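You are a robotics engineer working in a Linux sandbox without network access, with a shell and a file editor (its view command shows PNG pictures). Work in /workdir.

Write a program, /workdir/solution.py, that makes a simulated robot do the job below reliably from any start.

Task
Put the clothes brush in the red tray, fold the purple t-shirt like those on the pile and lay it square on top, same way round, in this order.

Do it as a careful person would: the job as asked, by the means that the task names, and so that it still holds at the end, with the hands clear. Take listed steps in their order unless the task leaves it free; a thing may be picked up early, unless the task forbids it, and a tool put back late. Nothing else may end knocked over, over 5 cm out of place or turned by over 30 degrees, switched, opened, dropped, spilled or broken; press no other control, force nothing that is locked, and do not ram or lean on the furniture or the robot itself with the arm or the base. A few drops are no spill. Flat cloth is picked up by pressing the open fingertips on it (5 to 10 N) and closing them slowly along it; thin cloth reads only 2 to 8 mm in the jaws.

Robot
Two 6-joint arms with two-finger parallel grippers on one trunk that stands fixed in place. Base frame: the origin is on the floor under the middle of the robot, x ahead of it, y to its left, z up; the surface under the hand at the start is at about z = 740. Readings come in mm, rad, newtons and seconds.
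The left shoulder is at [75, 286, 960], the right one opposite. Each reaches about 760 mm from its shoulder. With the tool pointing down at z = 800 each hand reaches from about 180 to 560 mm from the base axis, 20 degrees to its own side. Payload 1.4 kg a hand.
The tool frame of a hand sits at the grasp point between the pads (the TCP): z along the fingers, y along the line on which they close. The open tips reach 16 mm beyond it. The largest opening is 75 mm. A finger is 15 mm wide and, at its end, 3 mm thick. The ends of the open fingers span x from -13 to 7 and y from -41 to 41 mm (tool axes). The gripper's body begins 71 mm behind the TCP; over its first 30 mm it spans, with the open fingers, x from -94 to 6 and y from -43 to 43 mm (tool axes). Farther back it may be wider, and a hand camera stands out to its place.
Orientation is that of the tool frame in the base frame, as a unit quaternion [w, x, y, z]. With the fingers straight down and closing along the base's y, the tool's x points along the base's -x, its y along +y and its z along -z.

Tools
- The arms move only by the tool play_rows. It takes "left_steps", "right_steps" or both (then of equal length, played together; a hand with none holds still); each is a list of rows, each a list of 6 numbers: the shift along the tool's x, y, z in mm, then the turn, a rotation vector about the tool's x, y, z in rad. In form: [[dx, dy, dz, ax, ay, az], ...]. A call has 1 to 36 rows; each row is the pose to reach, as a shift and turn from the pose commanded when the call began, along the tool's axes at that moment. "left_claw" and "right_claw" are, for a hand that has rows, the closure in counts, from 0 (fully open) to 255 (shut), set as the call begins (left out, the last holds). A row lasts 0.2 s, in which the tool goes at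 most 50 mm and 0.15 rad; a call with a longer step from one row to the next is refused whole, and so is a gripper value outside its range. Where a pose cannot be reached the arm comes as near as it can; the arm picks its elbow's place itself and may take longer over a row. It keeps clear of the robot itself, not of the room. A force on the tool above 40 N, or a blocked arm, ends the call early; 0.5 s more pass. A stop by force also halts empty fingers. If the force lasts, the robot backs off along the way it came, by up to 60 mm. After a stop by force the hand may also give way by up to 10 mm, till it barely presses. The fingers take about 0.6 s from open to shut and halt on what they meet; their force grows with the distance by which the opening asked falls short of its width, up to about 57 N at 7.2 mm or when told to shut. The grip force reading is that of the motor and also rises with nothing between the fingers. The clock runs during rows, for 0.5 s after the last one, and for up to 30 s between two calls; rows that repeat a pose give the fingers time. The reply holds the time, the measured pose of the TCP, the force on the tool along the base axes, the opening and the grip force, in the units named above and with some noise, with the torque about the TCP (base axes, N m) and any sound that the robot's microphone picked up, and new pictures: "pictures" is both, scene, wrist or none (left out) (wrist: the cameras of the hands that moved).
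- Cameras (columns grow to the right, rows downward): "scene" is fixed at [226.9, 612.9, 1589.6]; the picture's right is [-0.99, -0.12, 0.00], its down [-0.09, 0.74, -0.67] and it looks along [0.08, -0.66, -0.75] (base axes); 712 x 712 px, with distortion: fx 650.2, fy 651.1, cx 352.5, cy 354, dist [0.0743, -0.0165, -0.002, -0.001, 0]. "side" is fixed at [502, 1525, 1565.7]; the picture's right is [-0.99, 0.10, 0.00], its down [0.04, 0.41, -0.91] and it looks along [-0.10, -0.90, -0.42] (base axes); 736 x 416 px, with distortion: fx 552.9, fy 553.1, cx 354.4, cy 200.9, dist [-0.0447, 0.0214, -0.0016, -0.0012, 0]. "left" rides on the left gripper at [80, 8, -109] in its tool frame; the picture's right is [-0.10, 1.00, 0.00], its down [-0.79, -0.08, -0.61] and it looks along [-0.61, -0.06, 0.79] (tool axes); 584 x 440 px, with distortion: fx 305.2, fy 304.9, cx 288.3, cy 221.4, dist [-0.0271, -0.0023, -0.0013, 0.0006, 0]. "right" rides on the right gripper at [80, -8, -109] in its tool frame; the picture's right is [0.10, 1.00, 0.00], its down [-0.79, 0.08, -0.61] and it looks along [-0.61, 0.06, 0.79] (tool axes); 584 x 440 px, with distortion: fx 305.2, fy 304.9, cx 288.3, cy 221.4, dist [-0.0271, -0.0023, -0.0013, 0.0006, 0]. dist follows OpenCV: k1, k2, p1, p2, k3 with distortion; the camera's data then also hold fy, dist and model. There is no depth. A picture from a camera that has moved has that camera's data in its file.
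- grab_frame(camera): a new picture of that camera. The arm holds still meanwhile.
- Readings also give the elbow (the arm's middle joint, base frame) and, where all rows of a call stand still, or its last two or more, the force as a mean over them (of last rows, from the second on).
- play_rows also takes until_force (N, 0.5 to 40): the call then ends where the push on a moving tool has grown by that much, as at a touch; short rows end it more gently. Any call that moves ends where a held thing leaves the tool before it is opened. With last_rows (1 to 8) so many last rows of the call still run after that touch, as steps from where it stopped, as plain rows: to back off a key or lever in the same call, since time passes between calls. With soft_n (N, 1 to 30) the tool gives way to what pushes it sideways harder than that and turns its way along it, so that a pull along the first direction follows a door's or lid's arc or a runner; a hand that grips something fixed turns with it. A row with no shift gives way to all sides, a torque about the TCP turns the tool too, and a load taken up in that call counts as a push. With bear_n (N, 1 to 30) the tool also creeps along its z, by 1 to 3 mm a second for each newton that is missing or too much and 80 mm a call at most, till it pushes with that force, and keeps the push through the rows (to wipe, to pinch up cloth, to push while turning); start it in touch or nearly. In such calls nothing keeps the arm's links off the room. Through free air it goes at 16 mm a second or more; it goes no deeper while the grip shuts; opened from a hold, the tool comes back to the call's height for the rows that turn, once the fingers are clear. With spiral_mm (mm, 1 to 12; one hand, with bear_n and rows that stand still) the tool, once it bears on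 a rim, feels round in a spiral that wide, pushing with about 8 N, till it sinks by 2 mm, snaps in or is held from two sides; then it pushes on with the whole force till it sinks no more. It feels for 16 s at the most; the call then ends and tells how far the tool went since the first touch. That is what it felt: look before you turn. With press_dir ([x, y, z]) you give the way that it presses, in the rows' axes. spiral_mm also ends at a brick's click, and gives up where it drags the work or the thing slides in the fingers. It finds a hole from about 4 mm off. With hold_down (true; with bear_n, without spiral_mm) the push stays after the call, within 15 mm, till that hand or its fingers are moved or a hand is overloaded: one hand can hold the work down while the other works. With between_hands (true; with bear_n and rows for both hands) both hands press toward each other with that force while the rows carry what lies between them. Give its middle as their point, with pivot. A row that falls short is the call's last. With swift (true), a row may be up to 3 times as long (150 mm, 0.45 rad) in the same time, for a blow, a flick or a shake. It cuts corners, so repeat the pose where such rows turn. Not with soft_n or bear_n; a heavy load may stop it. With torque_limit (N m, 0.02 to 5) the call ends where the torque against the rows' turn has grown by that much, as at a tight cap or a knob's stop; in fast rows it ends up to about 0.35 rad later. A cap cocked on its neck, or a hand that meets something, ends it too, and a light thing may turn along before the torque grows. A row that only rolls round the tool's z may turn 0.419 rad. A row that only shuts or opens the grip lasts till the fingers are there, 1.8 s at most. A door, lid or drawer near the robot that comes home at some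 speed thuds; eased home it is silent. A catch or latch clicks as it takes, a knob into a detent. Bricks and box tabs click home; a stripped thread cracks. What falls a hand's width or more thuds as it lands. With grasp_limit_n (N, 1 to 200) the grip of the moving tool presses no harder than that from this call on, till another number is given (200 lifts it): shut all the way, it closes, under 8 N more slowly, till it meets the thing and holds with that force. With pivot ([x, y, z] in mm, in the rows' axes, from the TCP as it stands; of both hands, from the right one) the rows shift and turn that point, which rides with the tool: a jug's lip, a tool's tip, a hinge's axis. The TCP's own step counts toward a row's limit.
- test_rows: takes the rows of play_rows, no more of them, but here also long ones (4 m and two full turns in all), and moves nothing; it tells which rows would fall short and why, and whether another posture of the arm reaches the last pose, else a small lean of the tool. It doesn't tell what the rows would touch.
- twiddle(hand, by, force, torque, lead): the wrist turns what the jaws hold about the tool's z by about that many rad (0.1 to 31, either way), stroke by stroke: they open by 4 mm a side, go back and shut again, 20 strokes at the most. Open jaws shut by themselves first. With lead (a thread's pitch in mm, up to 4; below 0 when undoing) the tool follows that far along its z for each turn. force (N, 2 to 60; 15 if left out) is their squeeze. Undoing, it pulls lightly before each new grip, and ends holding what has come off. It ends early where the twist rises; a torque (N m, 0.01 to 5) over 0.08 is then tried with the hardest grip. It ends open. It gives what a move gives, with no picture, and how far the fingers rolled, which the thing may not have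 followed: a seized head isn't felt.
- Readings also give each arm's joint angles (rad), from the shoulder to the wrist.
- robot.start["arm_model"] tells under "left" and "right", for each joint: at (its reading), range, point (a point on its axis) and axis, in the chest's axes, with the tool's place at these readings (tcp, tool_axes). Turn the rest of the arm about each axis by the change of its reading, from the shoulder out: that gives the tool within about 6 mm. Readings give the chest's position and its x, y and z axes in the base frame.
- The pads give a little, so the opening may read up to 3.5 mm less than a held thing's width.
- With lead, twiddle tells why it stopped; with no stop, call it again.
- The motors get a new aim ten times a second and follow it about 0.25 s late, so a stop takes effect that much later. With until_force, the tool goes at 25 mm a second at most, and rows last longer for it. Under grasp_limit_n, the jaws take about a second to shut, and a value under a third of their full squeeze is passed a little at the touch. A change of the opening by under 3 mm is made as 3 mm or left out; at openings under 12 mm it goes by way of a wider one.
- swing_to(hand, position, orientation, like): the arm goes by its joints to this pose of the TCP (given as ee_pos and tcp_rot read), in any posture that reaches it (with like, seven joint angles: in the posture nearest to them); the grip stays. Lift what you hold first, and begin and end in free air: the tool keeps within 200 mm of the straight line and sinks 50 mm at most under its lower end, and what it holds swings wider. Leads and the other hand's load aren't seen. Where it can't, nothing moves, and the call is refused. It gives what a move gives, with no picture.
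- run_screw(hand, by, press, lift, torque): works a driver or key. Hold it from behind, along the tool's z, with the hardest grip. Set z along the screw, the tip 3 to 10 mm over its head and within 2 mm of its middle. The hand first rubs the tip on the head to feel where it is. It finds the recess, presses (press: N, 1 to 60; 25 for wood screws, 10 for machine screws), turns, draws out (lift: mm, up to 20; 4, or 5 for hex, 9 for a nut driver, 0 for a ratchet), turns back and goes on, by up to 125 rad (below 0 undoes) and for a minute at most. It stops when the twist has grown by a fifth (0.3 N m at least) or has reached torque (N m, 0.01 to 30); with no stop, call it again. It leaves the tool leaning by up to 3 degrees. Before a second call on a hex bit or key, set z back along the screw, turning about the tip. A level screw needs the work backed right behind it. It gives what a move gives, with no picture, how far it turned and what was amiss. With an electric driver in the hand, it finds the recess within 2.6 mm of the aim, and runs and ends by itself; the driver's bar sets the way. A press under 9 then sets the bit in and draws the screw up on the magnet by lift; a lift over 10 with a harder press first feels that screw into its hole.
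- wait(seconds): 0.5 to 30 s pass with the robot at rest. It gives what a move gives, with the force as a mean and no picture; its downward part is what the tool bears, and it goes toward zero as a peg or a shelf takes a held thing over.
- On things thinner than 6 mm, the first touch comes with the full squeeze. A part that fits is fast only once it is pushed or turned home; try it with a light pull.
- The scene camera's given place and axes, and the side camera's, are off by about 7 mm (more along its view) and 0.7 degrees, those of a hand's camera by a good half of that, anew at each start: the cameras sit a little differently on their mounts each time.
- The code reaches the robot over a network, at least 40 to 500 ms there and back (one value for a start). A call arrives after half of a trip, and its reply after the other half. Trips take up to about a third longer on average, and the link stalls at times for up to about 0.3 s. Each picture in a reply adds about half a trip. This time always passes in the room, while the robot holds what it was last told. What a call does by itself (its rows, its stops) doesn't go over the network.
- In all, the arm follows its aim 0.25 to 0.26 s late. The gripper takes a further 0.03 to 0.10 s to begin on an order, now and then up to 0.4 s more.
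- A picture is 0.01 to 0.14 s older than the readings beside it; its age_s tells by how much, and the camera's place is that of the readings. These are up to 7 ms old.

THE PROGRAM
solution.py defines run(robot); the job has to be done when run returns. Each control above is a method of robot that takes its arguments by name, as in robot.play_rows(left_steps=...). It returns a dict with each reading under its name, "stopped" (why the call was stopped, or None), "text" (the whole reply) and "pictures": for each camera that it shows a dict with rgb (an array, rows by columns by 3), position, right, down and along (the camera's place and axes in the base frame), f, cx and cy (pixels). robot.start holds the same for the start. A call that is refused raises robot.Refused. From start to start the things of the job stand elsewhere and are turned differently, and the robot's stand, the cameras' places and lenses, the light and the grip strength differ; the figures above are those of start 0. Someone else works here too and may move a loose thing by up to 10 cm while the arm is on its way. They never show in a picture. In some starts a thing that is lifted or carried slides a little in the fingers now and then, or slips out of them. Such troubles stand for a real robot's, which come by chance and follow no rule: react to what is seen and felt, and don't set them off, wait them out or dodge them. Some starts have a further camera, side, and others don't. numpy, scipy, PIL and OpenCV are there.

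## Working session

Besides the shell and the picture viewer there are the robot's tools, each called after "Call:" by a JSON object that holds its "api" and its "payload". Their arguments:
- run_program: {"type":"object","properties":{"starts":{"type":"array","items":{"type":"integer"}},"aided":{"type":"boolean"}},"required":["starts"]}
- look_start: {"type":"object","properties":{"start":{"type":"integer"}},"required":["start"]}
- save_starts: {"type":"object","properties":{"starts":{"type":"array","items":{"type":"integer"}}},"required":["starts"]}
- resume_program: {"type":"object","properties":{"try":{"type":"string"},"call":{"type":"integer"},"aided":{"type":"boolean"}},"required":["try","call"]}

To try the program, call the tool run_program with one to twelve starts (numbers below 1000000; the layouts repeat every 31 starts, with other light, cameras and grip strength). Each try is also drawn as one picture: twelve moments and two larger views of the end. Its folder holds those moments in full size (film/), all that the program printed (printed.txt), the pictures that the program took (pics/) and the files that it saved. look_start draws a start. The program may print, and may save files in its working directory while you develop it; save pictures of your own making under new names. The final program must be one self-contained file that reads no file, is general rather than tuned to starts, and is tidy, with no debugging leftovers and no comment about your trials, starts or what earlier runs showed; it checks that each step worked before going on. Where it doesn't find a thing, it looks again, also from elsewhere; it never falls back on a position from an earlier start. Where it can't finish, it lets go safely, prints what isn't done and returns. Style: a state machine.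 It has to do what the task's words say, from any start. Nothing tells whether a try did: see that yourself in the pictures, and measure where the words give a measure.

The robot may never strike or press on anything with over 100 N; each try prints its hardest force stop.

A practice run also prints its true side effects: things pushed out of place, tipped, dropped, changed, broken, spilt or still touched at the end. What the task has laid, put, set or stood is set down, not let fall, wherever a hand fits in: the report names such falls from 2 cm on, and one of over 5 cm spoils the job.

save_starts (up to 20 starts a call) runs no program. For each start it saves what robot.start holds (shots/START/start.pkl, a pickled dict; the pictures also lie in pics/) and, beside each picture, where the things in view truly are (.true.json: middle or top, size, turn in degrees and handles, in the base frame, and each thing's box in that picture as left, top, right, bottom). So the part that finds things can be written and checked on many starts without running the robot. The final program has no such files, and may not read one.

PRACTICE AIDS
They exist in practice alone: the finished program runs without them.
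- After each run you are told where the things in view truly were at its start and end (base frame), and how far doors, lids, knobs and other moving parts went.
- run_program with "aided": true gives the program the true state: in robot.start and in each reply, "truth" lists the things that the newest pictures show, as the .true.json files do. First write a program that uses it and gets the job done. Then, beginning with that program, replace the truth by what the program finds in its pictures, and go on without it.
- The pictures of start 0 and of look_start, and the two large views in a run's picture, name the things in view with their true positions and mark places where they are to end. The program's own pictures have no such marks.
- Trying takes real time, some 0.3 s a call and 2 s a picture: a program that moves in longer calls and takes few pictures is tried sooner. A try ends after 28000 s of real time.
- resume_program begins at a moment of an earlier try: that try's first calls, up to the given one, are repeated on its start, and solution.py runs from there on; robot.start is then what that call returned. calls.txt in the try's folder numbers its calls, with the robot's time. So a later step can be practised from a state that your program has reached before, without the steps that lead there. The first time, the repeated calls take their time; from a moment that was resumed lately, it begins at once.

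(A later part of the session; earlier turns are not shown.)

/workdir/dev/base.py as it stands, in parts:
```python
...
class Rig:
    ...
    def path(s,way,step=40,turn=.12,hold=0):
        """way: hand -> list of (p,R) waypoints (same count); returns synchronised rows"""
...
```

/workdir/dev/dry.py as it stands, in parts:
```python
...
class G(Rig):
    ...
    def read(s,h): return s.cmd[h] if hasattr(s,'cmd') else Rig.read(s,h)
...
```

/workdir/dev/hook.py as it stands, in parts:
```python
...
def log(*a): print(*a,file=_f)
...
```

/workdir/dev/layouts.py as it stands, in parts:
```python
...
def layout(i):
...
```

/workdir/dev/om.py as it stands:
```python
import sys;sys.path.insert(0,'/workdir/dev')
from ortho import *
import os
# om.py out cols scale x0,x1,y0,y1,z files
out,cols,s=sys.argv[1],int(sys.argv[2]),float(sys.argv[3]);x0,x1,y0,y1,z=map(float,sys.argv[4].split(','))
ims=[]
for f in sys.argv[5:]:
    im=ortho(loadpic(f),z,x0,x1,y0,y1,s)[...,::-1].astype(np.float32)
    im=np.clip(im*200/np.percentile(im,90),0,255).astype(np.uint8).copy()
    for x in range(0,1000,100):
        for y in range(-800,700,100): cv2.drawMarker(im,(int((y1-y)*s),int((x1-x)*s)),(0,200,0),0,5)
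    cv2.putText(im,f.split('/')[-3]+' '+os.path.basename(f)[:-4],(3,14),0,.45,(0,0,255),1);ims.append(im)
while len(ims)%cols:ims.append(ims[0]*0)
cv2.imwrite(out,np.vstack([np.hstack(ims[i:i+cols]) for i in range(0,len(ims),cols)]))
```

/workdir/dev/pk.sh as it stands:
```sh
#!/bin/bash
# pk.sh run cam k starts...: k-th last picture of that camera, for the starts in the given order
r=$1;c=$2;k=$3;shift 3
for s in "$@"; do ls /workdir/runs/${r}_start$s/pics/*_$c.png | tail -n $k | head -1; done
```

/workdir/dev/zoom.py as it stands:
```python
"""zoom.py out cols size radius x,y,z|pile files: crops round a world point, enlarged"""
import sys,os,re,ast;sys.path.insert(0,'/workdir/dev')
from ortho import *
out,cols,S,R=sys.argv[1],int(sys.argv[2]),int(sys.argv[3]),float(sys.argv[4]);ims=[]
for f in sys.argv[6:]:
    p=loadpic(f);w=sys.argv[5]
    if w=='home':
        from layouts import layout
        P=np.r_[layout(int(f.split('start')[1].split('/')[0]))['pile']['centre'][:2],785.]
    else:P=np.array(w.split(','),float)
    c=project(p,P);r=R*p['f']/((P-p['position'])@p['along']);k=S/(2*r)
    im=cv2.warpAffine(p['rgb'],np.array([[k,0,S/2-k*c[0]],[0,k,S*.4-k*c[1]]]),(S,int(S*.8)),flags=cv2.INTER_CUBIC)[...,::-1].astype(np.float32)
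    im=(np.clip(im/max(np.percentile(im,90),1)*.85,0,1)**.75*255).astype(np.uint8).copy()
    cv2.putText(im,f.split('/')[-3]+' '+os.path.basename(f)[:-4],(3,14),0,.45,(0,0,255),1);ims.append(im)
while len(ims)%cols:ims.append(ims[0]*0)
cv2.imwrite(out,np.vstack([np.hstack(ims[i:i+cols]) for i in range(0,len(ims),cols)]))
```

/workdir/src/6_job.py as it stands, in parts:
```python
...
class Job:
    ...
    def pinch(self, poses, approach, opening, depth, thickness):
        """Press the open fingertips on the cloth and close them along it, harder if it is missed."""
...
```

View /workdir/view/a.png

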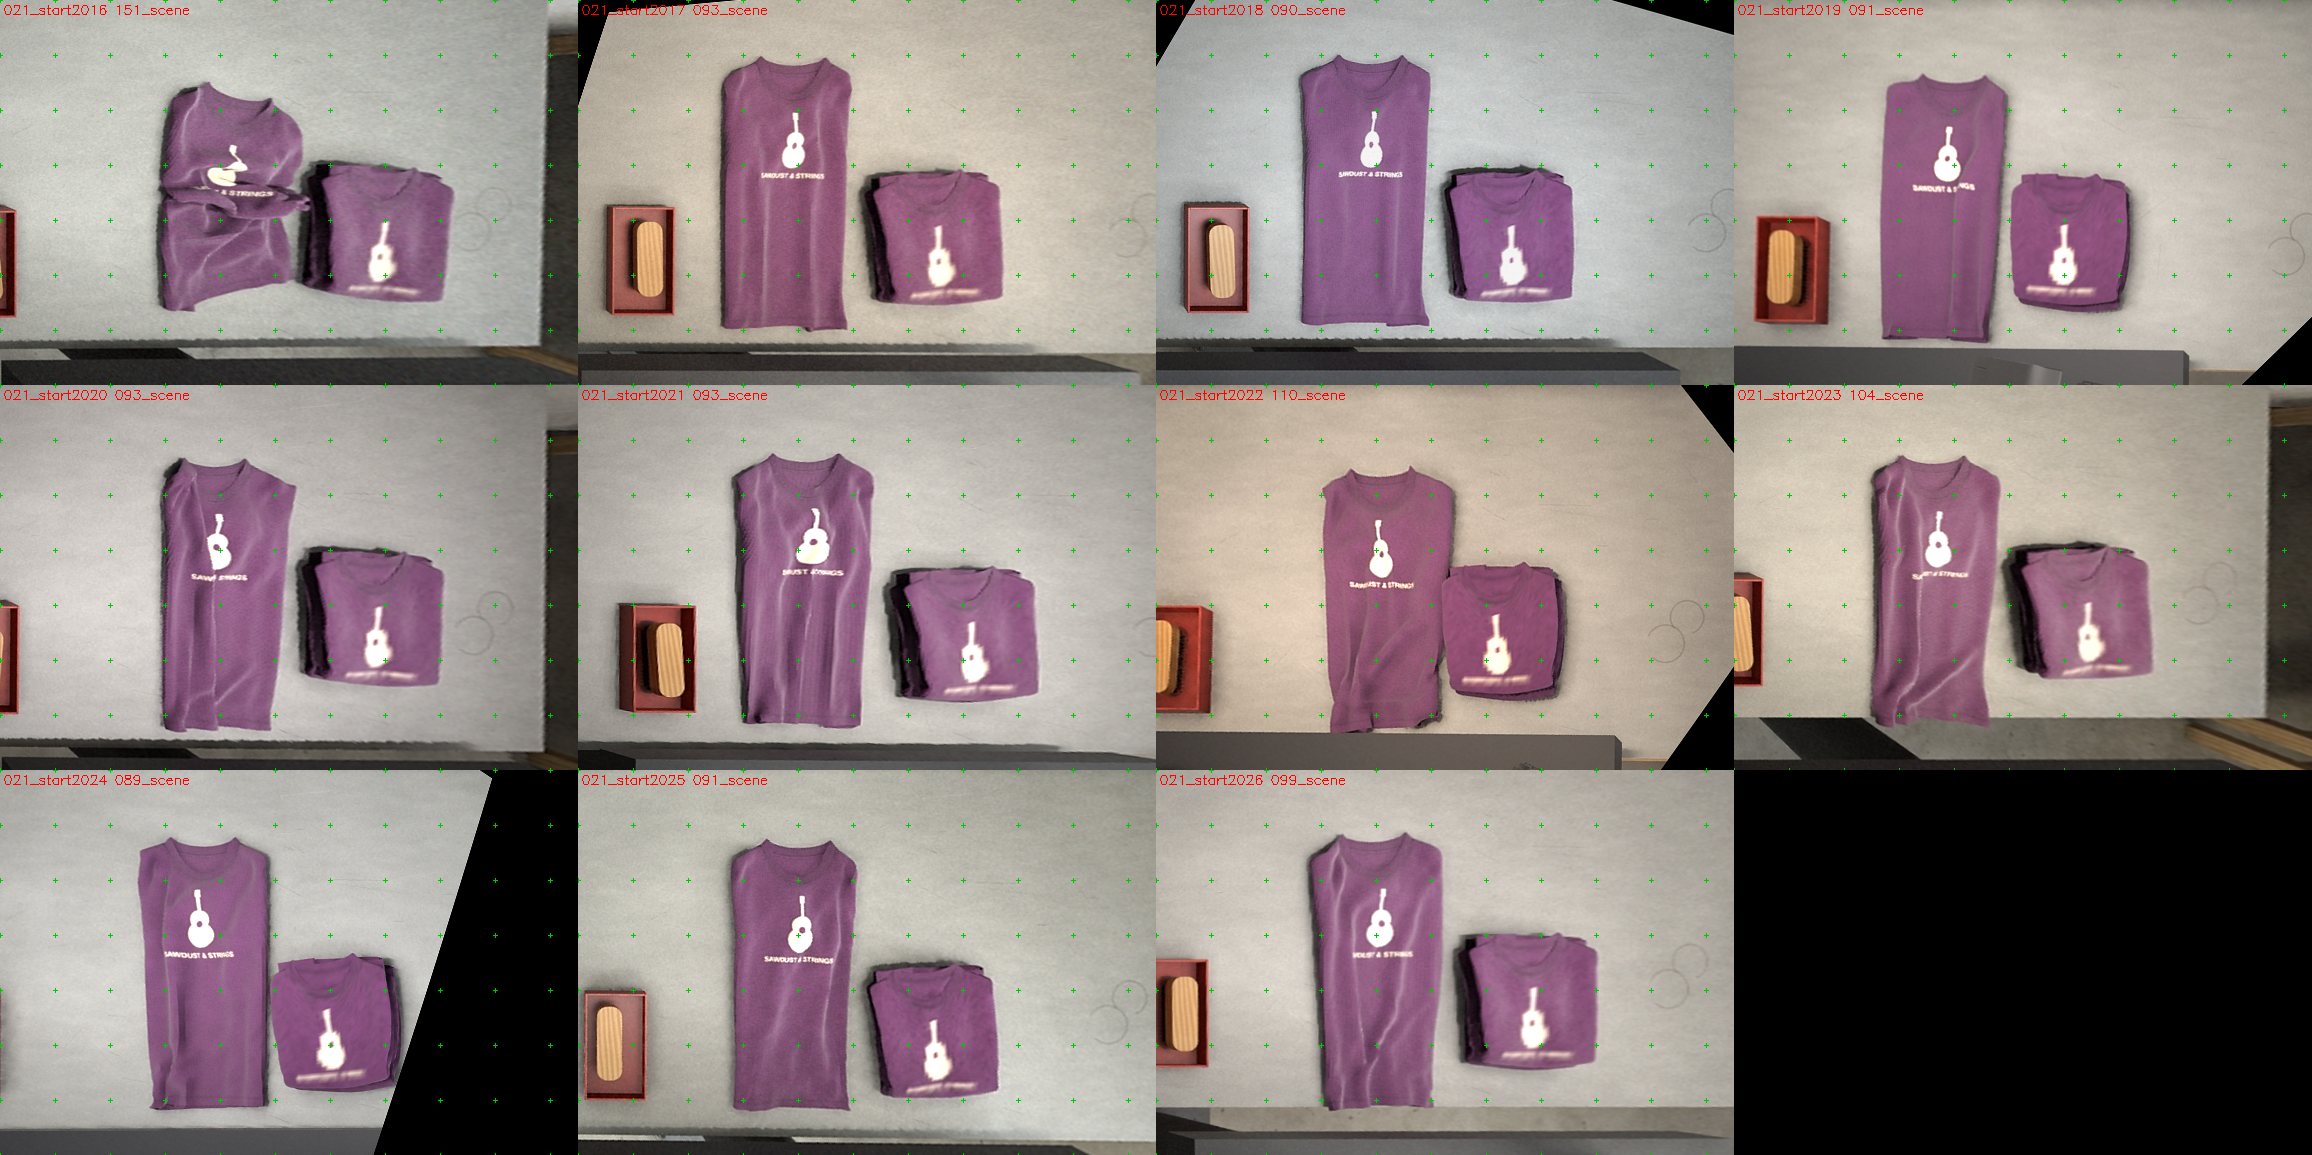

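```bash
cd /workdir; S="2017 2018 2019 2020 2023 2024 2025 2026"; python3 dev/om.py view/a.png 4 1.3 180,580,-430,-20,800 $(dev/pk.sh 021 right 1 $S); python3 dev/zoom.py view/b.png 4 520 220 home $(dev/pk.sh 021 scene 1 $S)
```

```text
(no output)
```

View /workdir/view/a.png

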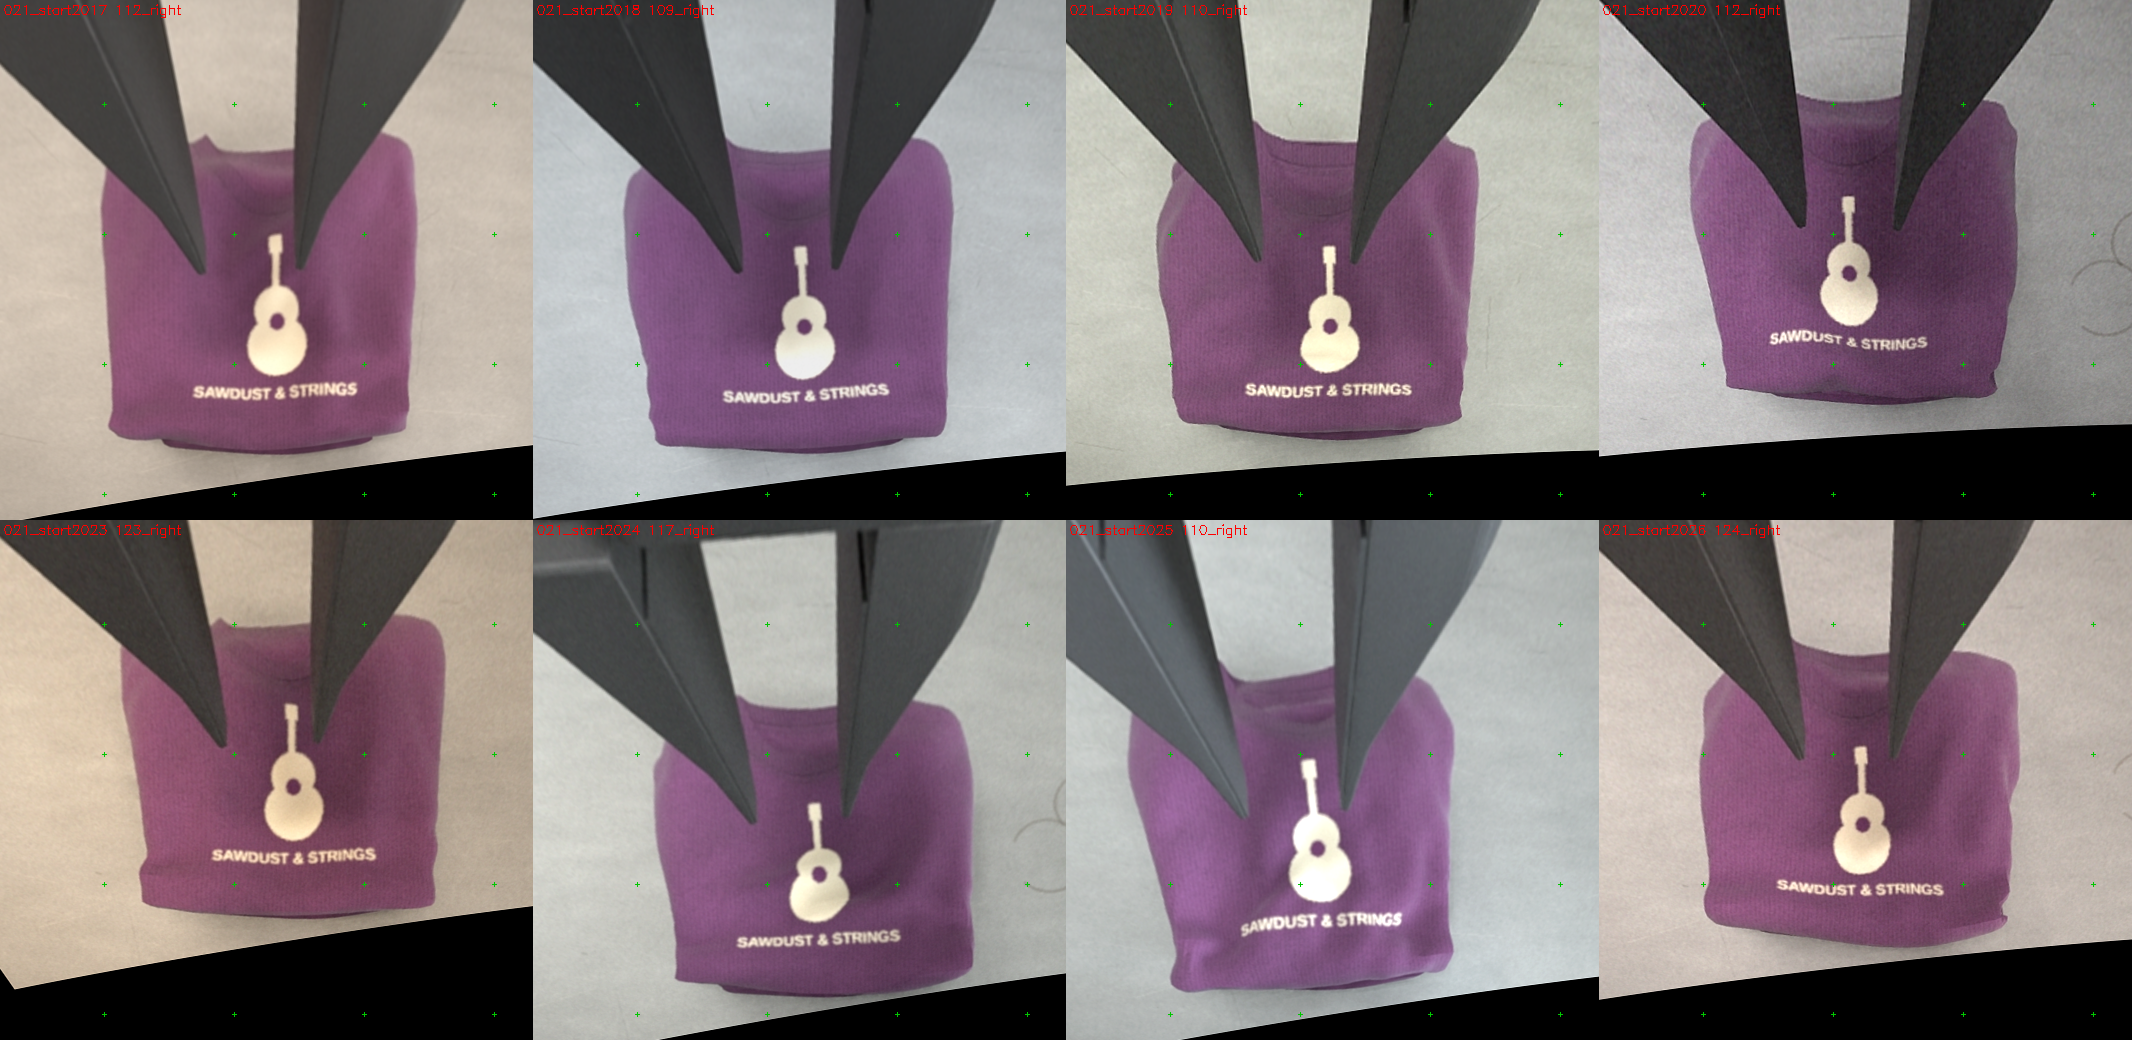

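View /workdir/view/b.png

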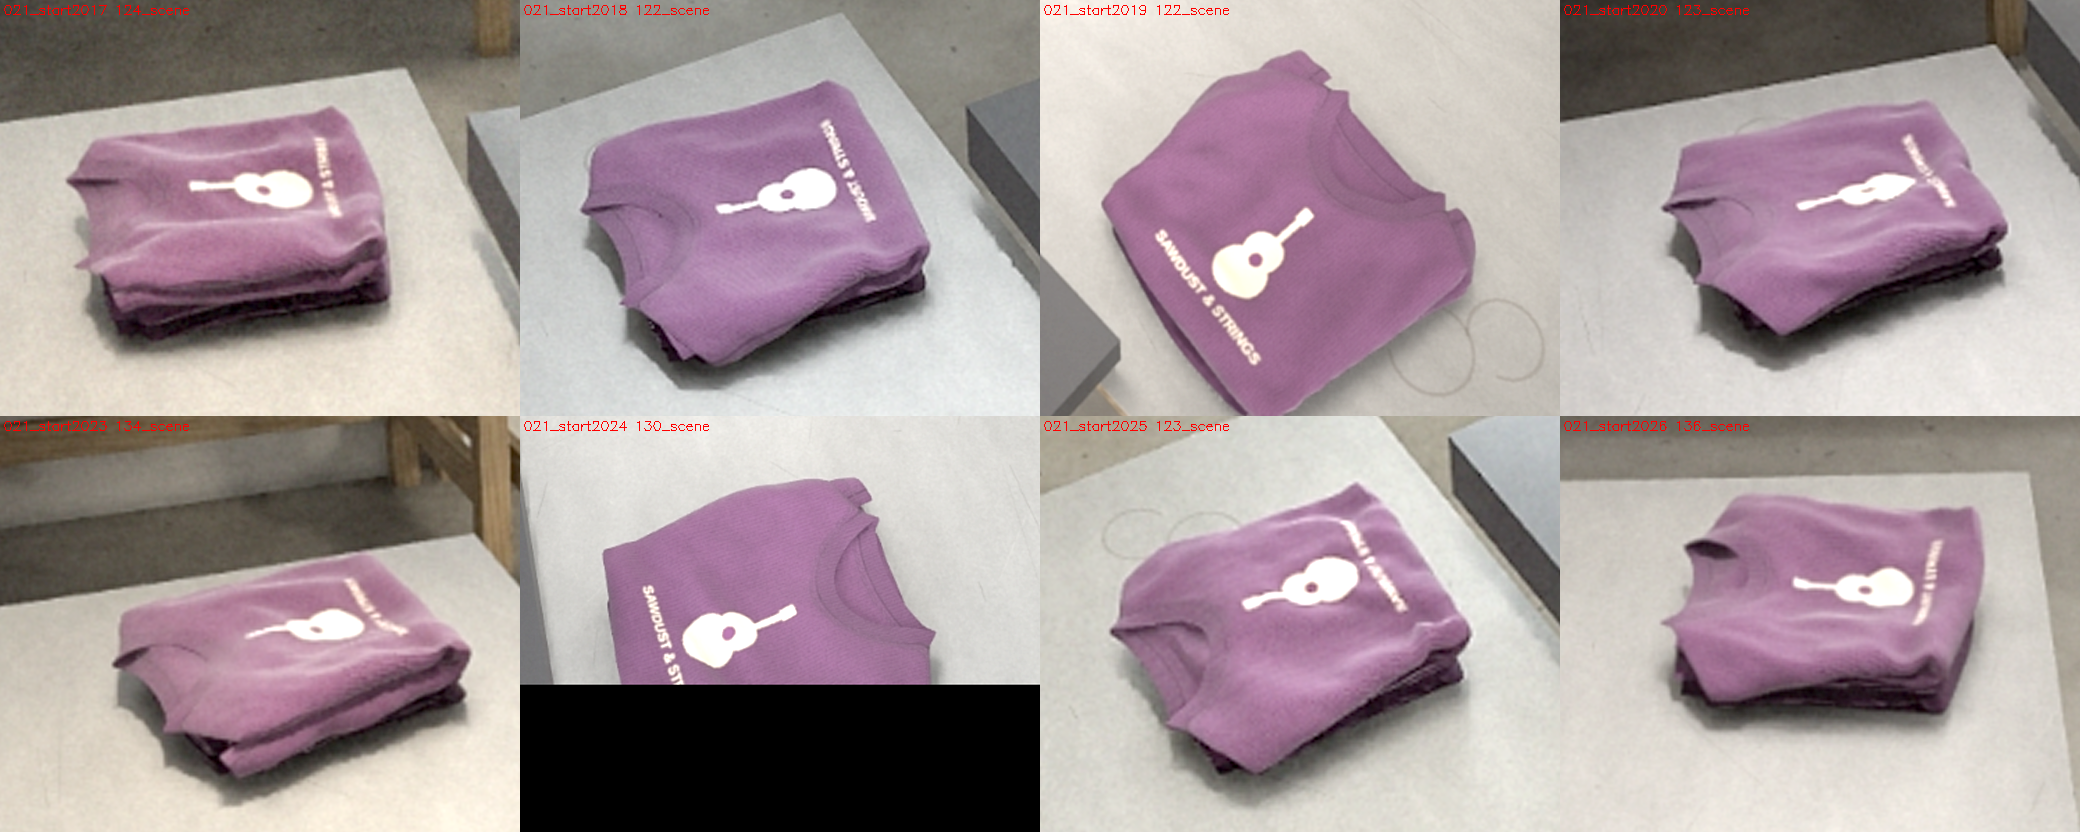

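```bash
cd /workdir; sed -n '/STATE fold_onto_pile/,/TROUBLE/p' runs/021_start2016/log.txt | cut -c1-250 | head -70; for s in 2017 2018 2019 2020 2023 2024 2025 2026; do echo $s; sed -n '/STATE fold_onto_pile/,$p' runs/021_start$s/log.txt | grep -A2 -E '^section|grip<pinch' | grep -E 'section|tip' | cut -c1-200; done; grep -H centred runs/021_*/log.txt | cut -c10-
```

```text
STATE fold_onto_pile 130.3 cpu 3.1
section (array([430.2,  11.5,  -0.4]), np.float64(214.66606721101442))
[54] move<travel<pinch<fold_onto_pile rows=25 t=136.2 real=8 stop=None
    left tip [433.8 100.4 766.5] off [2.9 1.6 2.3] lag [0. 0. 0.] rot [-0.2 -0.2 -0. ] F [0.4, 1.2, 1.5] w 75.0 0.1
    right tip [429.7 -76.3 764.6] off [ 0.2 -0.5  2.2] lag [0. 0. 0.] rot [ 0.3 -0.   0.1] F [0.3, 0.0, 0.9] w 75.0 0.0
has_moved ('shirt',) False
[55] move<pinch<fold_onto_pile<g rows=5 t=137.9 real=21 stop=None
    left tip [433.5  99.9 744.6] off [10.8 -9.4 22.5] lag [0. 0. 0.] rot [-2.7 -1.6  0.1] F [0.2, 1.9, 9.3] w 74.8 0.1
    right tip [428.8 -77.8 739.4] off [ 7.3  6.4 19. ] lag [0. 0. 0.] rot [ 0.8 -0.8  0. ] F [2.2, 0.0, 10.5] w 75.0 0.0
[56] grip<pinch<fold_onto_pile<g rows=1 t=140.7 real=49 stop=None
    left tip [435.5  96.2 744.7] off [ 12.8 -13.1  22.6] lag [0. 0. 0.] rot [-3.7 -2.4 -0.3] F [0.5, 1.4, 8.0] w 5.6 49.0
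    right tip [429.6 -76.2 740.1] off [ 8.   8.  19.7] lag [0. 0. 0.] rot [ 1.8 -1.5 -0.3] F [-2.4, -1.3, 8.8] w 4.4 51.7
[57] grip<pinch<fold_onto_pile<g rows=1 t=141.5 real=12 stop=None
    right tip [432.1 -75.  740.4] off [10.5  9.2 20. ] lag [0. 0. 0.] rot [ 1.8 -2.1 -0.1] F [-0.4, 0.2, 8.0] w 20.6 0.2
[58] move<pinch<fold_onto_pile<g rows=5 t=143.1 real=20 stop=None
    right tip [425.9 -76.6 765.7] off [-3.7 -0.8 -4.7] lag [0. 0. 0.] rot [ 0.1  0.7 -0. ] F [0.6, -0.1, -1.0] w 20.6 0.0
[59] grip<pinch<fold_onto_pile<g rows=1 t=144.3 real=13 stop=None
    right tip [427.2 -76.3 767.1] off [-2.3 -0.5 -3.3] lag [0. 0. 0.] rot [ 0.1  0.3 -0. ] F [0.6, 0.0, -0.8] w 75.0 0.1
[60] move<pinch<fold_onto_pile<g rows=6 t=146.0 real=25 stop=None
    right tip [427.8 -78.  739.5] off [ 8.2  8.2 26.1] lag [0. 0. 0.] rot [ 1.3 -1.2 -0.1] F [1.9, 0.2, 13.4] w 75.0 0.0
[61] grip<pinch<fold_onto_pile<g rows=1 t=148.8 real=51 stop=None
    right tip [428.6 -75.1 739.6] off [ 9.  11.1 26.2] lag [0. 0. 0.] rot [ 2.5 -1.6 -0.1] F [-2.5, -1.2, 12.3] w 4.8 49.4
[62] grip<pinch<fold_onto_pile<g rows=1 t=149.8 real=14 stop=None
    right tip [432.8 -74.  739.8] off [13.2 12.2 26.4] lag [0. 0. 0.] rot [ 2.5 -2.5 -0.1] F [-1.4, -0.8, 10.2] w 19.7 0.5
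[63] move<pinch<fold_onto_pile<g rows=6 t=151.6 real=22 stop=None
    right tip [425.7 -76.2 764.9] off [-3.8 -0.4 -5.5] lag [0. 0. 0.] rot [-0.2  0.8 -0.1] F [0.2, 0.5, -1.6] w 19.7 0.0
[64] grip<pinch<fold_onto_pile<g rows=1 t=152.7 real=12 stop=None
    right tip [427.7 -75.4 767.2] off [-1.9  0.5 -3.2] lag [0. 0. 0.] rot [-0.   0.7 -0. ] F [1.2, 0.2, -0.5] w 75.0 0.0
[65] move<pinch<fold_onto_pile<g rows=6 t=154.5 real=22 stop=None
    right tip [428.1 -75.4 739.4] off [10.5 13.  33. ] lag [0. 0. 0.] rot [ 2.6 -1.4 -0.3] F [1.9, -0.1, 15.8] w 75.0 0.0
[66] grip<pinch<fold_onto_pile<g rows=1 t=157.3 real=47 stop=None
    right tip [430.4 -72.5 739.3] off [12.8 15.9 33. ] lag [0. 0. 0.] rot [ 3.4 -2.2 -0. ] F [-1.9, -1.9, 15.0] w 4.1 50.3
[67] grip<pinch<fold_onto_pile<g rows=1 t=158.2 real=15 stop=None
    right tip [436.5 -71.9 739.8] off [18.9 16.5 33.4] lag [0. 0. 0.] rot [ 3.4 -3.6 -0.4] F [-2.5, -0.6, 12.5] w 20.1 0.2
[68] move<pinch<fold_onto_pile<g rows=6 t=160.1 real=23 stop=None
    right tip [426.2 -77.4 764.9] off [-3.3 -1.6 -5.5] lag [0. 0. 0.] rot [-0.1  0.8 -0.2] F [-2.3, -1.8, -0.5] w 20.1 0.1
[69] grip<pinch<fold_onto_pile<g rows=1 t=161.3 real=13 stop=None
    right tip [427.  -76.4 766.1] off [-2.6 -0.6 -4.3] lag [0. 0. 0.] rot [-0.1  0.5  0.1] F [0.1, -0.4, -1.3] w 75.0 0.0
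TROUBLE fold_onto_pile the cloth was not pinched up
2017
section (array([430.1,  29.2,  -0.8]), np.float64(220.32614797364147))
    left tip [431.8  97.  766.8] off [ 0.7 -0.4  2.7] lag [0. 0. 0.] rot [-0.1 -0.2  0.1] F [1.8, -0.4, 0.8] w 74.7 0.1
    left tip [435.5  96.  741.1] off [ 12.5 -11.9  19. ] lag [0. 0. 0.] rot [-3.2 -2.5 -0.6] F [-0.3, 0.8, 6.3] w 6.7 31.8
    right tip [429.4 -37.  745. ] off [ 7.9 10.9 24.6] lag [0. 0. 0.] rot [ 2.3 -1.5 -0. ] F [-2.4, -1.7, 9.3] w 7.0 30.9
2018
section (array([428.2,  23.7,  -1. ]), np.float64(218.56533969555767))
    left tip [431.1 103.4 766.9] off [1.5 0.4 2.8] lag [0. 0. 0.] rot [-0.4 -0.3  0.2] F [0.0, 0.2, 0.9] w 74.5 0.0
    left tip [432.6 101.2 742.2] off [ 11.1 -12.2  20.1] lag [0. 0. 0.] rot [-3.5 -2.1 -0.4] F [0.4, 0.6, 6.2] w 6.2 44.2
    right tip [429.  -53.3 744.6] off [10.1 11.  24.2] lag [0. 0. 0.] rot [ 2.6 -1.7 -0.2] F [-0.7, -0.3, 9.8] w 6.4 40.4
2019
section (array([439.9,  30.8,  -1.5]), np.float64(214.98700246835187))
    left tip [441.9 110.3 768.6] off [0.  2.  4.5] lag [0. 0. 0.] rot [-0.3 -0.1 -0. ] F [-0.3, 0.2, 1.2] w 74.9 0.1
    left tip [448.2 104.3 747. ] off [ 14.5 -14.3  24.8] lag [0. 0. 0.] rot [-4.2 -2.6 -0.4] F [-1.7, 1.1, 9.2] w 6.9 32.4
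    right tip [439.9 -44.4 744.1] off [ 9.8 11.  23.7] lag [0. 0. 0.] rot [ 2.6 -1.7  0. ] F [-2.5, -1.3, 9.0] w 5.3 35.2
2020
section (array([420.1,  15.5,  -1.4]), np.float64(212.20621057426092))
    left tip [423.4 100.7 766.6] off [ 1.2 -0.9  2.5] lag [0. 0. 0.] rot [-0.3 -0.5  0. ] F [1.0, 0.6, 0.9] w 75.0 0.1
    left tip [429.6  94.8 754.8] off [ 15.4 -17.3  32.7] lag [0. 0. 0.] rot [-5.4 -2.7 -0.2] F [-3.1, 1.9, 13.0] w 6.0 34.2
    right tip [428.2 -66.5 744.3] off [18.2 12.6 23.9] lag [0. 0. 0.] rot [ 2.8 -3.6  0.1] F [-0.7, -0.7, 9.5] w 5.6 34.4
2023
section (array([428.3,   7.9,  -0.4]), np.float64(213.826847408599))
    left tip [431.5  83.7 768.9] off [ 2.7 -1.2  4.8] lag [0. 0. 0.] rot [-0.4 -0.2 -0.2] F [1.6, 0.1, 1.4] w 74.9 0.1
    left tip [438.3  81.1 745.1] off [ 17.5 -14.5  23. ] lag [0. 0. 0.] rot [-4.  -3.1 -0.5] F [-2.0, 1.3, 6.6] w 7.3 41.4
    right tip [431.2 -64.7 743.8] off [11.3 12.8 23.4] lag [0. 0. 0.] rot [ 3.1 -2.  -0.2] F [-2.0, -1.6, 9.3] w 6.6 31.4
2024
section (array([443.4,  10. ,   0.7]), np.float64(219.66583674767736))
    left tip [442.8  99.5 767.3] off [ 0.6 -0.3  3.2] lag [0. 0. 0.] rot [-0.2 -0.3  0.1] F [1.0, -1.1, 1.0] w 75.0 0.0
    left tip [450.6  93.8 748.3] off [ 16.8 -16.4  26.2] lag [0. 0. 0.] rot [-4.5 -3.4 -0.7] F [-0.1, 0.7, 9.0] w 5.4 33.5
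    right tip [446.2 -76.9 741.9] off [ 9.7 11.1 21.5] lag [0. 0. 0.] rot [ 2.5 -1.8 -0.1] F [-2.1, -1.4, 8.9] w 4.8 34.4
    right tip [450.3 -76.2 742.3] off [13.8 11.8 21.9] lag [0. 0. 0.] rot [ 2.7 -2.7 -0.1] F [-2.3, -0.3, 7.0] w 20.0 0.5
    right tip [443.3 -80.6 767.6] off [-1.2 -0.8 -2.7] lag [0. 0. 0.] rot [0.  0.2 0. ] F [1.0, 0.6, 0.3] w 74.8 0.1
    right tip [446.3 -76.8 741.4] off [11.8 13.3 28. ] lag [0. 0. 0.] rot [ 2.9 -2.1 -0.1] F [-3.1, -1.4, 11.0] w 6.6 40.6
2025
section (array([434.6,  29.6,  -2.1]), np.float64(206.0784040902298))
    left tip [437.9  90.2 767. ] off [ 1.  -0.4  2.9] lag [0. 0. 0.] rot [-0.3  0.  -0.1] F [0.4, -1.0, 1.6] w 75.0 0.1
    left tip [435.9  91.1 738.8] off [  7.  -10.1  16.7] lag [0. 0. 0.] rot [-3.1 -1.2 -0.4] F [-1.3, -0.9, 4.1] w 6.3 35.3
    right tip [432.  -30.4 741.5] off [ 7.4 10.  21.1] lag [0. 0. 0.] rot [ 2.2 -1.3  0. ] F [-1.0, -0.7, 9.0] w 5.4 33.2
2026
section (array([436.9,  15.7,   2.4]), np.float64(218.96241866722687))
    left tip [434.9  94.4 767. ] off [ 1.3 -0.7  2.8] lag [0. 0. 0.] rot [-0.4 -0.  -0.1] F [-0.3, 0.4, 1.8] w 74.5 0.0
    left tip [442.   89.8 749.6] off [ 16.9 -15.9  27.4] lag [0. 0. 0.] rot [-4.7 -3.2 -0.8] F [-2.3, 1.8, 9.7] w 6.9 43.0
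    right tip [440.7 -62.4 742.7] off [ 8.3  9.7 22.3] lag [0. 0. 0.] rot [ 2.4 -1.3 -0.2] F [-0.2, -0.7, 11.1] w 4.0 52.1
    right tip [444.7 -61.7 742.9] off [12.3 10.4 22.5] lag [0. 0. 0.] rot [ 2.1 -2.2  0.1] F [-1.6, -1.0, 9.2] w 20.1 0.0
    right tip [438.6 -64.8 767.3] off [-1.6 -1.1 -3.1] lag [0. 0. 0.] rot [-0.2  0.6  0.3] F [-0.3, -1.5, -0.6] w 75.0 0.1
    right tip [438.7 -62.3 742.5] off [ 8.2 11.9 29.1] lag [0. 0. 0.] rot [ 3.  -0.8 -0.4] F [-6.3, -3.3, 11.4] w 7.6 38.8
start2016/log.txt:centred right [ 0.5 -0.8  0. ]
start2016/log.txt:centred left [-2.   5.1  0. ]
start2017/log.txt:centred right [ 5.6 -3.2  0. ]
start2017/log.txt:centred left [-3.3  7.3  0. ]
start2018/log.txt:centred right [ 0.2 -0.2  0. ]
start2018/log.txt:centred left [-0.8  1.8  0. ]
start2019/log.txt:centred right [0.4 0.5 0. ]
start2019/log.txt:centred left [ 3.  -6.8  0. ]
start2020/log.txt:centred right [-0.6 -2.6  0. ]
start2020/log.txt:centred left [  7.2 -11.8   0. ]
start2021/log.txt:centred right [ 12.3 -11.7   0. ]
start2021/log.txt:centred left [ 0.1 -0.2  0. ]
start2022/log.txt:centred right [-7.9 -4.1  0. ]
start2022/log.txt:centred right [-2.  -2.7  0. ]
start2022/log.txt:centred left [0. 0. 0.]
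start2023/log.txt:centred right [0.1 2.3 0. ]
start2023/log.txt:centred left [0. 0. 0.]
start2024/log.txt:centred right [-0.3 -0.9  0. ]
start2024/log.txt:centred left [ 3.9 -9.   0. ]
start2025/log.txt:centred right [2.1 3.5 0. ]
start2025/log.txt:centred left [-1.4  3.   0. ]
start2026/log.txt:centred right [0.6 5.1 0. ]
start2026/log.txt:centred left [0. 0. 0.]
```

```bash
cd /workdir; grep -E 'find|calib|truth cl|TROUBLE' runs/021_start2015/log.txt | head -14 | cut -c1-200; sed -n '/STATE pass_brush/,/STATE find_brush/p' runs/021_start2022/log.txt | cut -c1-250 | head -40; cat dev/layouts.py; python3 - <<'E'
import sys;sys.path.insert(0,'dev')
from layouts import layout
for i in range(31):
    o=layout(i);print(i,[ (k,[int(x) for x in o[k]['centre'][:2]],int(o[k]['yaw']+90)) for k in ('brush','pile')], [int(x) for x in o['shirt']['neck'][:2]])
E
```

```text
STATE calibrate 0.0 cpu 0.4
find ['shirt'] [178.5 -41.3   0.9] 1.0
   truth clothes brush [711.0, -438.0, 757.0] 63.0 0
[3] move<touch<g<calibrate rows=4 t=9.7 real=9 stop=None
[4] move<touch<g<calibrate rows=4 t=11.4 real=14 stop=None
[6] move<touch<g<calibrate rows=4 t=15.0 real=8 stop=None
[7] move<touch<g<calibrate rows=4 t=16.7 real=16 stop=None
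[9] move<touch<g<calibrate rows=4 t=23.5 real=12 stop=None
[10] move<touch<g<calibrate rows=4 t=25.2 real=14 stop=None
[12] move<touch<g<calibrate rows=4 t=28.8 real=12 stop=None
[13] move<touch<g<calibrate rows=4 t=30.5 real=13 stop=None
calib [ 1.8 -2.5  0.4] [-0.1  0.1 -0.4] {'left': array([-0.5, -1.9,  2.8]), 'right': array([0.1, 2.7, 1.1])}
STATE find_brush 30.5 cpu 1.0
find ['brush'] [ 712.1 -434.6   63.2] 1.0
STATE pass_brush 36.7 cpu 1.5
[15] move<travel<take_brush<pass_brush rows=28 t=43.7 real=8 stop=None
    right tip [ 724.5 -319.8  812.4] off [-0.8  0.9  1.9] lag [0. 0. 0.] rot [ 0.2 -0.1  0.4] F [-11.5, -1.5, 0.3] w 75.0 0.0
has_moved ('brush',) False
find ['brush'] [ 700.9 -306.3  -62.7] 1.0
centred right [-7.9 -4.1  0. ]
[16] move<take_brush<pass_brush<g rows=4 t=45.6 real=2 stop=None
    right tip [ 719.5 -323.4  765.9] off [2.1 1.5 5.5] lag [ 0.8 -0.9 -0.9] rot [ 0.1 -0.4  0.1] F [0.3, 0.1, 1.1] w 75.0 0.0
[17] grip<take_brush<pass_brush<g rows=1 t=47.3 real=2 stop=stopped in row 1 (right hand): the held thing left the tool; the commanded pose is now the measured one
    right tip [ 727.3 -325.8  774.3] off [ 9.9 -1.  13.9] lag [ 0.8 -0.9 -0.9] rot [0. 0. 0.] F [0.0, 0.4, 0.0] w 0.0 40.9
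    > stopped in row 1 (right hand): the held thing left the tool; the commanded pose is now the measured one
TROUBLE pass_brush the move was stopped: stopped in row 1 (right hand): the held thing left the tool; the commanded pose is now the measured one
STATE let_go 47.3 cpu 1.7
[18] grip<open_hands<let_go<g rows=1 t=48.3 real=1 stop=None
    left tip [ 86.2 570.8 903.4] off [ 2.6 -0.5 -0.9] lag [0. 0. 0.] rot [-0.4 -0.3  0.1] F [0.3, 0.3, -1.0] w 22.0 0.0
[19] grip<open_hands<let_go<g rows=1 t=49.4 real=1 stop=None
    right tip [ 726.7 -326.1  772.7] off [ 9.3 -1.3 12.2] lag [ 0.8 -0.9 -0.9] rot [0.  0.1 0. ] F [2.6, 0.5, -0.7] w 22.0 0.0
[20] move<rise<let_go<g rows=6 t=51.2 real=3 stop=None
    right tip [ 695.3 -327.1  898.3] off [ 3.5 -2.  -4.3] lag [ 0.8 -0.9 -0.9] rot [ 0.  -0.3  0. ] F [4.4, 0.5, -0.1] w 22.0 0.1
[21] move<travel<park<let_go rows=26 t=57.1 real=7 stop=None
    right tip [-109.8 -670.1  903. ] off [ 0.4 -5.1 -1.2] lag [0. 0. 0.] rot [ 0.1  0.3 -0. ] F [1.4, 3.5, -1.9] w 22.0 0.1
STATE find_brush 57.9 cpu 1.8
STATE pass_brush 57.9 cpu 2.1
[22] move<travel<take_brush<pass_brush rows=28 t=64.7 real=7 stop=None
    right tip [ 710.3 -286.4  808.2] off [-0.6  0.6  1.9] lag [0. 0. 0.] rot [0.2 0.2 0.1] F [-10.8, -1.3, 0.4] w 74.8 0.0
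has_moved ('brush',) False
find ['brush'] [ 719.9 -298.   -35.8] 1.0
centred right [-2.  -2.7  0. ]
[23] move<take_brush<pass_brush<g rows=4 t=66.5 real=1 stop=None
    right tip [ 711.  -288.4  760.8] off [2.  1.3 4.5] lag [ 0.6 -0.6 -1. ] rot [ 0.2 -0.2  0. ] F [-9.5, -0.7, 1.7] w 74.8 0.1
[24] grip<take_brush<pass_brush<g rows=1 t=68.1 real=2 stop=None
    right tip [ 710.5 -288.5  758.8] off [1.6 1.2 2.6] lag [ 0.6 -0.6 -1. ] rot [ 0.1 -0.4  0.1] F [2.6, 1.4, 0.5] w 42.8 52.9
[25] move<shift<pass_brush<g rows=3 t=69.4 real=2 stop=None
    right tip [ 703.3 -289.8  776.1] off [ -5.6  -0.1 -15.2] lag [ 0.6 -0.6 -1. ] rot [-0.1  1.7  0.3] F [-0.1, 0.6, -2.5] w 42.8 53.0
[26] move<pass_brush<g<<module> rows=18 t=73.7 real=7 stop=None
    right tip [399.3  50.1 801. ] off [-1.5 -4.9  7.7] lag [ 0.6 -0.6 14.2] rot [-1.1  0.9 -0.1] F [1.9, 1.3, -0.6] w 42.8 53.5
[27] move<set_brush_down<pass_brush<g rows=5 t=75.3 real=8 stop=None
    right tip [404.3  59.5 764.4] off [3.5 4.5 7.6] lag [2.1 4.3 0. ] rot [ 0.6 -0.6 -0.1] F [-0.3, -1.7, 3.1] w 42.8 52.9
[28] grip<set_brush_down<pass_brush<g rows=1 t=76.8 real=7 stop=None
    right tip [405.8  60.3 764.6] off [5.  5.3 7.8] lag [2.1 4.3 0. ] rot [ 0.6 -0.9 -0.3] F [-0.7, -1.5, 1.6] w 61.7 0.1
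import json,glob,numpy as np
def layout(i):
    o={}
    for f in glob.glob(f'/workdir/shots/{i%31}/pics/*.true.json'):
        for t in json.load(open(f))['things']:
            if t['name']=='clothes brush':o['brush']=t
            elif t['name']=='purple t-shirt':o['shirt']=t
            elif t['name']=='red tray' and 'centre' in t:o['tray']=t
            elif t['name'].startswith('folded') and t['centre'][2]>760:o['pile']=t
    return o
if __name__=='__main__':
    for i in range(31):
        o=layout(i);c=np.array(o['pile']['centre'][:2]);a=np.radians(o['pile']['yaw']+90)
        u=np.array([np.cos(a),np.sin(a)]);v=np.array([-u[1],u[0]])
        d=lambda p,b=(60,300):int(np.linalg.norm(p-b))
        nl=c-112*u+95*v;fl=c+122*u+95*v;nr=c-112*u-95*v
        b=np.array(o['brush']['centre'][:2]);az=np.degrees(np.arctan2(b[1]+300,b[0]-60))
        rel=(o['brush']['yaw']+90-az+90)%180-90
        print(i,'x0',o['shirt']['own_corners'][0][0],'yc',o['shirt']['neck'][1],'rot',o['pile']['yaw']+90,'NL',nl.round(),d(nl),'FL',fl.round(),d(fl),'NR',nr.round(),d(nr,(60,-300)),'| brush r',d(b,(60,-300)),'rel',int(rel))
0 [('brush', [711, -438], 63), ('pile', [428, -477], -6)] [668, -40]
1 [('brush', [625, -345], 213), ('pile', [356, -301], -17)] [668, 110]
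2 [('brush', [612, -432], 61), ('pile', [348, -462], 0)] [668, -40]
3 [('brush', [574, -418], 223), ('pile', [342, -473], -2)] [668, -40]
4 [('brush', [733, -397], 142), ('pile', [336, -460], 0)] [668, -40]
5 [('brush', [711, -269], -15), ('pile', [395, -299], 10)] [668, 110]
6 [('brush', [733, -392], 47), ('pile', [350, -420], -9)] [668, -40]
7 [('brush', [715, -314], 116), ('pile', [359, -349], 2)] [668, 60]
8 [('brush', [720, -383], -1), ('pile', [452, -374], 14)] [718, 60]
9 [('brush', [736, -230], 163), ('pile', [341, -323], 10)] [668, 110]
10 [('brush', [643, -463], -32), ('pile', [325, -393], 0)] [668, 10]
11 [('brush', [647, -310], -9), ('pile', [389, -374], -3)] [718, 60]
12 [('brush', [601, -399], 205), ('pile', [360, -474], 17)] [668, -40]
13 [('brush', [619, -464], 161), ('pile', [355, -415], -9)] [668, -40]
14 [('brush', [697, -366], 211), ('pile', [385, -374], 2)] [668, 60]
15 [('brush', [651, -395], 165), ('pile', [389, -318], 5)] [718, 60]
16 [('brush', [710, -321], -60), ('pile', [336, -396], 5)] [668, 10]
17 [('brush', [638, -383], 122), ('pile', [351, -434], -10)] [668, 10]
18 [('brush', [696, -335], 170), ('pile', [385, -429], -2)] [668, 10]
19 [('brush', [617, -328], 55), ('pile', [406, -351], 5)] [668, 60]
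20 [('brush', [637, -374], 118), ('pile', [424, -367], 8)] [718, 60]
21 [('brush', [645, -378], 199), ('pile', [323, -406], 3)] [668, 10]
22 [('brush', [694, -274], -89), ('pile', [377, -351], -3)] [718, 60]
23 [('brush', [625, -340], 231), ('pile', [335, -364], 9)] [668, 10]
24 [('brush', [668, -212], 267), ('pile', [378, -277], -9)] [718, 110]
25 [('brush', [741, -464], 260), ('pile', [350, -478], -26)] [668, -40]
26 [('brush', [693, -445], 122), ('pile', [324, -458], 4)] [668, -40]
27 [('brush', [686, -221], -48), ('pile', [368, -321], -2)] [668, 110]
28 [('brush', [631, -391], 145), ('pile', [310, -350], -1)] [668, 10]
29 [('brush', [582, -345], 78), ('pile', [324, -419], 8)] [668, 10]
30 [('brush', [662, -455], 36), ('pile', [411, -516], 16)] [668, -90]
```

```bash
cd /workdir; ls runs | sed 's/_start.*//' | uniq -c | tail -8 | tr '\n' ' '; python3 - <<'E'
import re,glob,ast,numpy as np
for d in sorted(glob.glob('runs/02[01]_start*')):
    L=open(d+'/log.txt').read()
    if 'STATE fold_onto_pile' not in L: continue
    a,b=L.split('STATE fold_onto_pile',1)
    pf=re.findall(r"find \['pile'\] \[(.*?)\] ([\d.]+)",a)[-1]
    tr=re.findall(r'truth folded purple t-shirt (\[.*\]) ([-\d.]+) (\d+)',a[a.rfind('STATE find_strip'):])
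    w=re.findall(r'grip<pinch.*\n(.*)\n(.*)',b)
    ws=[re.search(r' w ([\d.]+)',x)[1] for x in (w[0] if w else [])]
    p=np.array(pf[0].split(),float)
    print(d[5:],p,pf[1],[ (np.round(p[:2]-ast.literal_eval(t[0])[:2]).tolist(),round(p[2]-float(t[1]),1),ast.literal_eval(t[0])[2]) for t in tr],ws)
E
python3 dev/score.py 020 | cut -c1-130
```

```text
      5 012      12 013      12 014       1 015      12 016      12 017      12 020      12 021 020_start0 [ 415.2 -219.4    3.6] 0.88 [] ['6.2', '6.0']
020_start1 [ 363.5 -234.2   -9.9] 0.89 [([-4.0, 14.0], np.float64(-3.9), 771.0), ([-2.0, 26.0], np.float64(0.1), 750.0)] ['6.5', '6.2']
020_start10 [ 334.6 -203.8    2.9] 0.88 [] ['5.4', '6.5']
020_start14 [ 375.3 -229.4    1.7] 1.0 [] ['5.5', '6.4']
020_start18 [ 386.6 -226.9   11. ] 0.94 [] ['6.6', '6.6']
020_start2 [ 351.6 -218.5    2.1] 0.9 [] ['6.2', '6.4']
020_start22 [ 377.7 -221.5    2.4] 1.0 [] ['4.7', '6.8']
020_start24 [ 367.7 -202.8    1.7] 0.81 [] ['6.2', '6.8']
020_start25 [ 376.9 -226.4    2.6] 1.0 [] ['6.5', '5.5']
020_start28 [ 348.3 -221.8   -1. ] 1.0 [] ['6.8', '6.1']
020_start30 [ 384.8 -226.6    3.5] 0.88 [] ['6.3', '6.7']
021_start2016 [ 367.4 -239.6   -5.7] 1.0 [([2.0, 1.0], np.float64(-2.7), 771.0), ([5.0, 6.0], np.float64(1.3), 750.0)] ['5.6', '4.4']
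021_start2017 [ 359.  -222.3    2.8] 1.0 [] ['6.7', '7.0']
021_start2018 [ 359.2 -227.8    1.7] 1.0 [] ['6.2', '6.4']
021_start2019 [ 367.7 -213.4   -1.9] 1.0 [] ['6.9', '5.3']
021_start2020 [ 390.9 -225.9   -2.2] 1.0 [] ['6.0', '5.6']
021_start2021 [ 361.8 -232.2    2.3] 1.0 [] []
021_start2022 [ 367.8 -208.9   -1.8] 0.84 [] []
021_start2023 [ 405.2 -238.7    3.4] 0.86 [] ['7.3', '6.6']
021_start2024 [ 349.4 -232.4    3.6] 1.0 [] ['5.4', '4.8']
021_start2025 [ 349.5 -211.6    3.3] 1.0 [] ['6.3', '5.4']
021_start2026 [ 386.3 -230.6    0.7] 1.0 [] ['6.9', '4.0']
start   NL           NR           FL           FR          | hemL         hemR        | neck        top | pile off, bottom off | v
    0 -105,  98,33 -112, -89, 6  132,  98,-6  116,-104,-12 |  134,  93, 3  106, -64, 8 |  101,  -8,19 43 | 18 -3° 11 | {} 
    1 -113,  98,17 -127, -78,22  114, 124,-14  101, -82, 5 |  107, 125,-23  114, -52,11 |   94,  -7,18 45 | 19  1° 17 | {MIDDLE_IN
    2 -103, 104,23 -107, -82,26  125, 121,-18  128, -96, 4 |  125, 121,-18  134, -89,11 |  110, -14, 9 37 | 21 -2° 16 | {HEM_PINCH
    8 -129, 548,-33 -187, 328,-39  313, 414,-31  309, 264,-35 | -146, 509,-39 -178, 373,-40 |  302, 321,-39 -17 |  0  0°  0 | {LAY
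   10 -111,  70,37 -119, -96,-17  105, 101,24  105, -88,-5 |   98,  94,21   89, -47,-4 |  107,  -2, 4 59 | 15 -4° 111 | {FLAP_DRAG
   14  -75,  89, 9 -113, -96,28  140,  59,-15  118,-107,-4 |  140,  14,-8  126, -88, 3 |  111, -45,11 36 | 15 -5°  6 | {HEM_PINCH:
   18 -101,  92,27 -115, -96,22  116, 103, 4  121,-120,-19 |  116, 103, 4  125,-111,-15 |  108, -26, 7 44 | 20 -2° 14 | {LAY_PITCH
   22 -102,  94,20 -119, -91,11  108, 126,-23  119,-107, 5 |  108, 126,-23  122, -81,11 |  111, -36,14 39 |  8 -2°  3 | {HEM_PINCH
   24  -94, 104,15 -117, -85,12  115, 128,-34  116, -85,11 |  112, 120,-39  113, -64,13 |  110, -25, 7 41 | 12 -1° 12 | {MIDDLE_DE
   25 -103,  84,27 -103,-117,27  118,  80, 3  119, -99,29 |  128,  60,12  128, -82,-4 |  106, -41,17 41 | 26 -4° 24 | {MIDDLE_INSE
   28 -104,  86,34 -123, -95,13  114, 105,-11   88,-118,-3 |  111, 104,-22   96, -79,11 |  109,  -8, 6 43 | 20 -2° 18 | {LAY_PITCH
   30  -92,  83,29 -117, -92,17  111,  89,24   97,-125,15 |  111,  89,24  105, -85, 5 |  115, -25, 4 45 | 10 -7°  2 | {LAY_DRAG:0}
```

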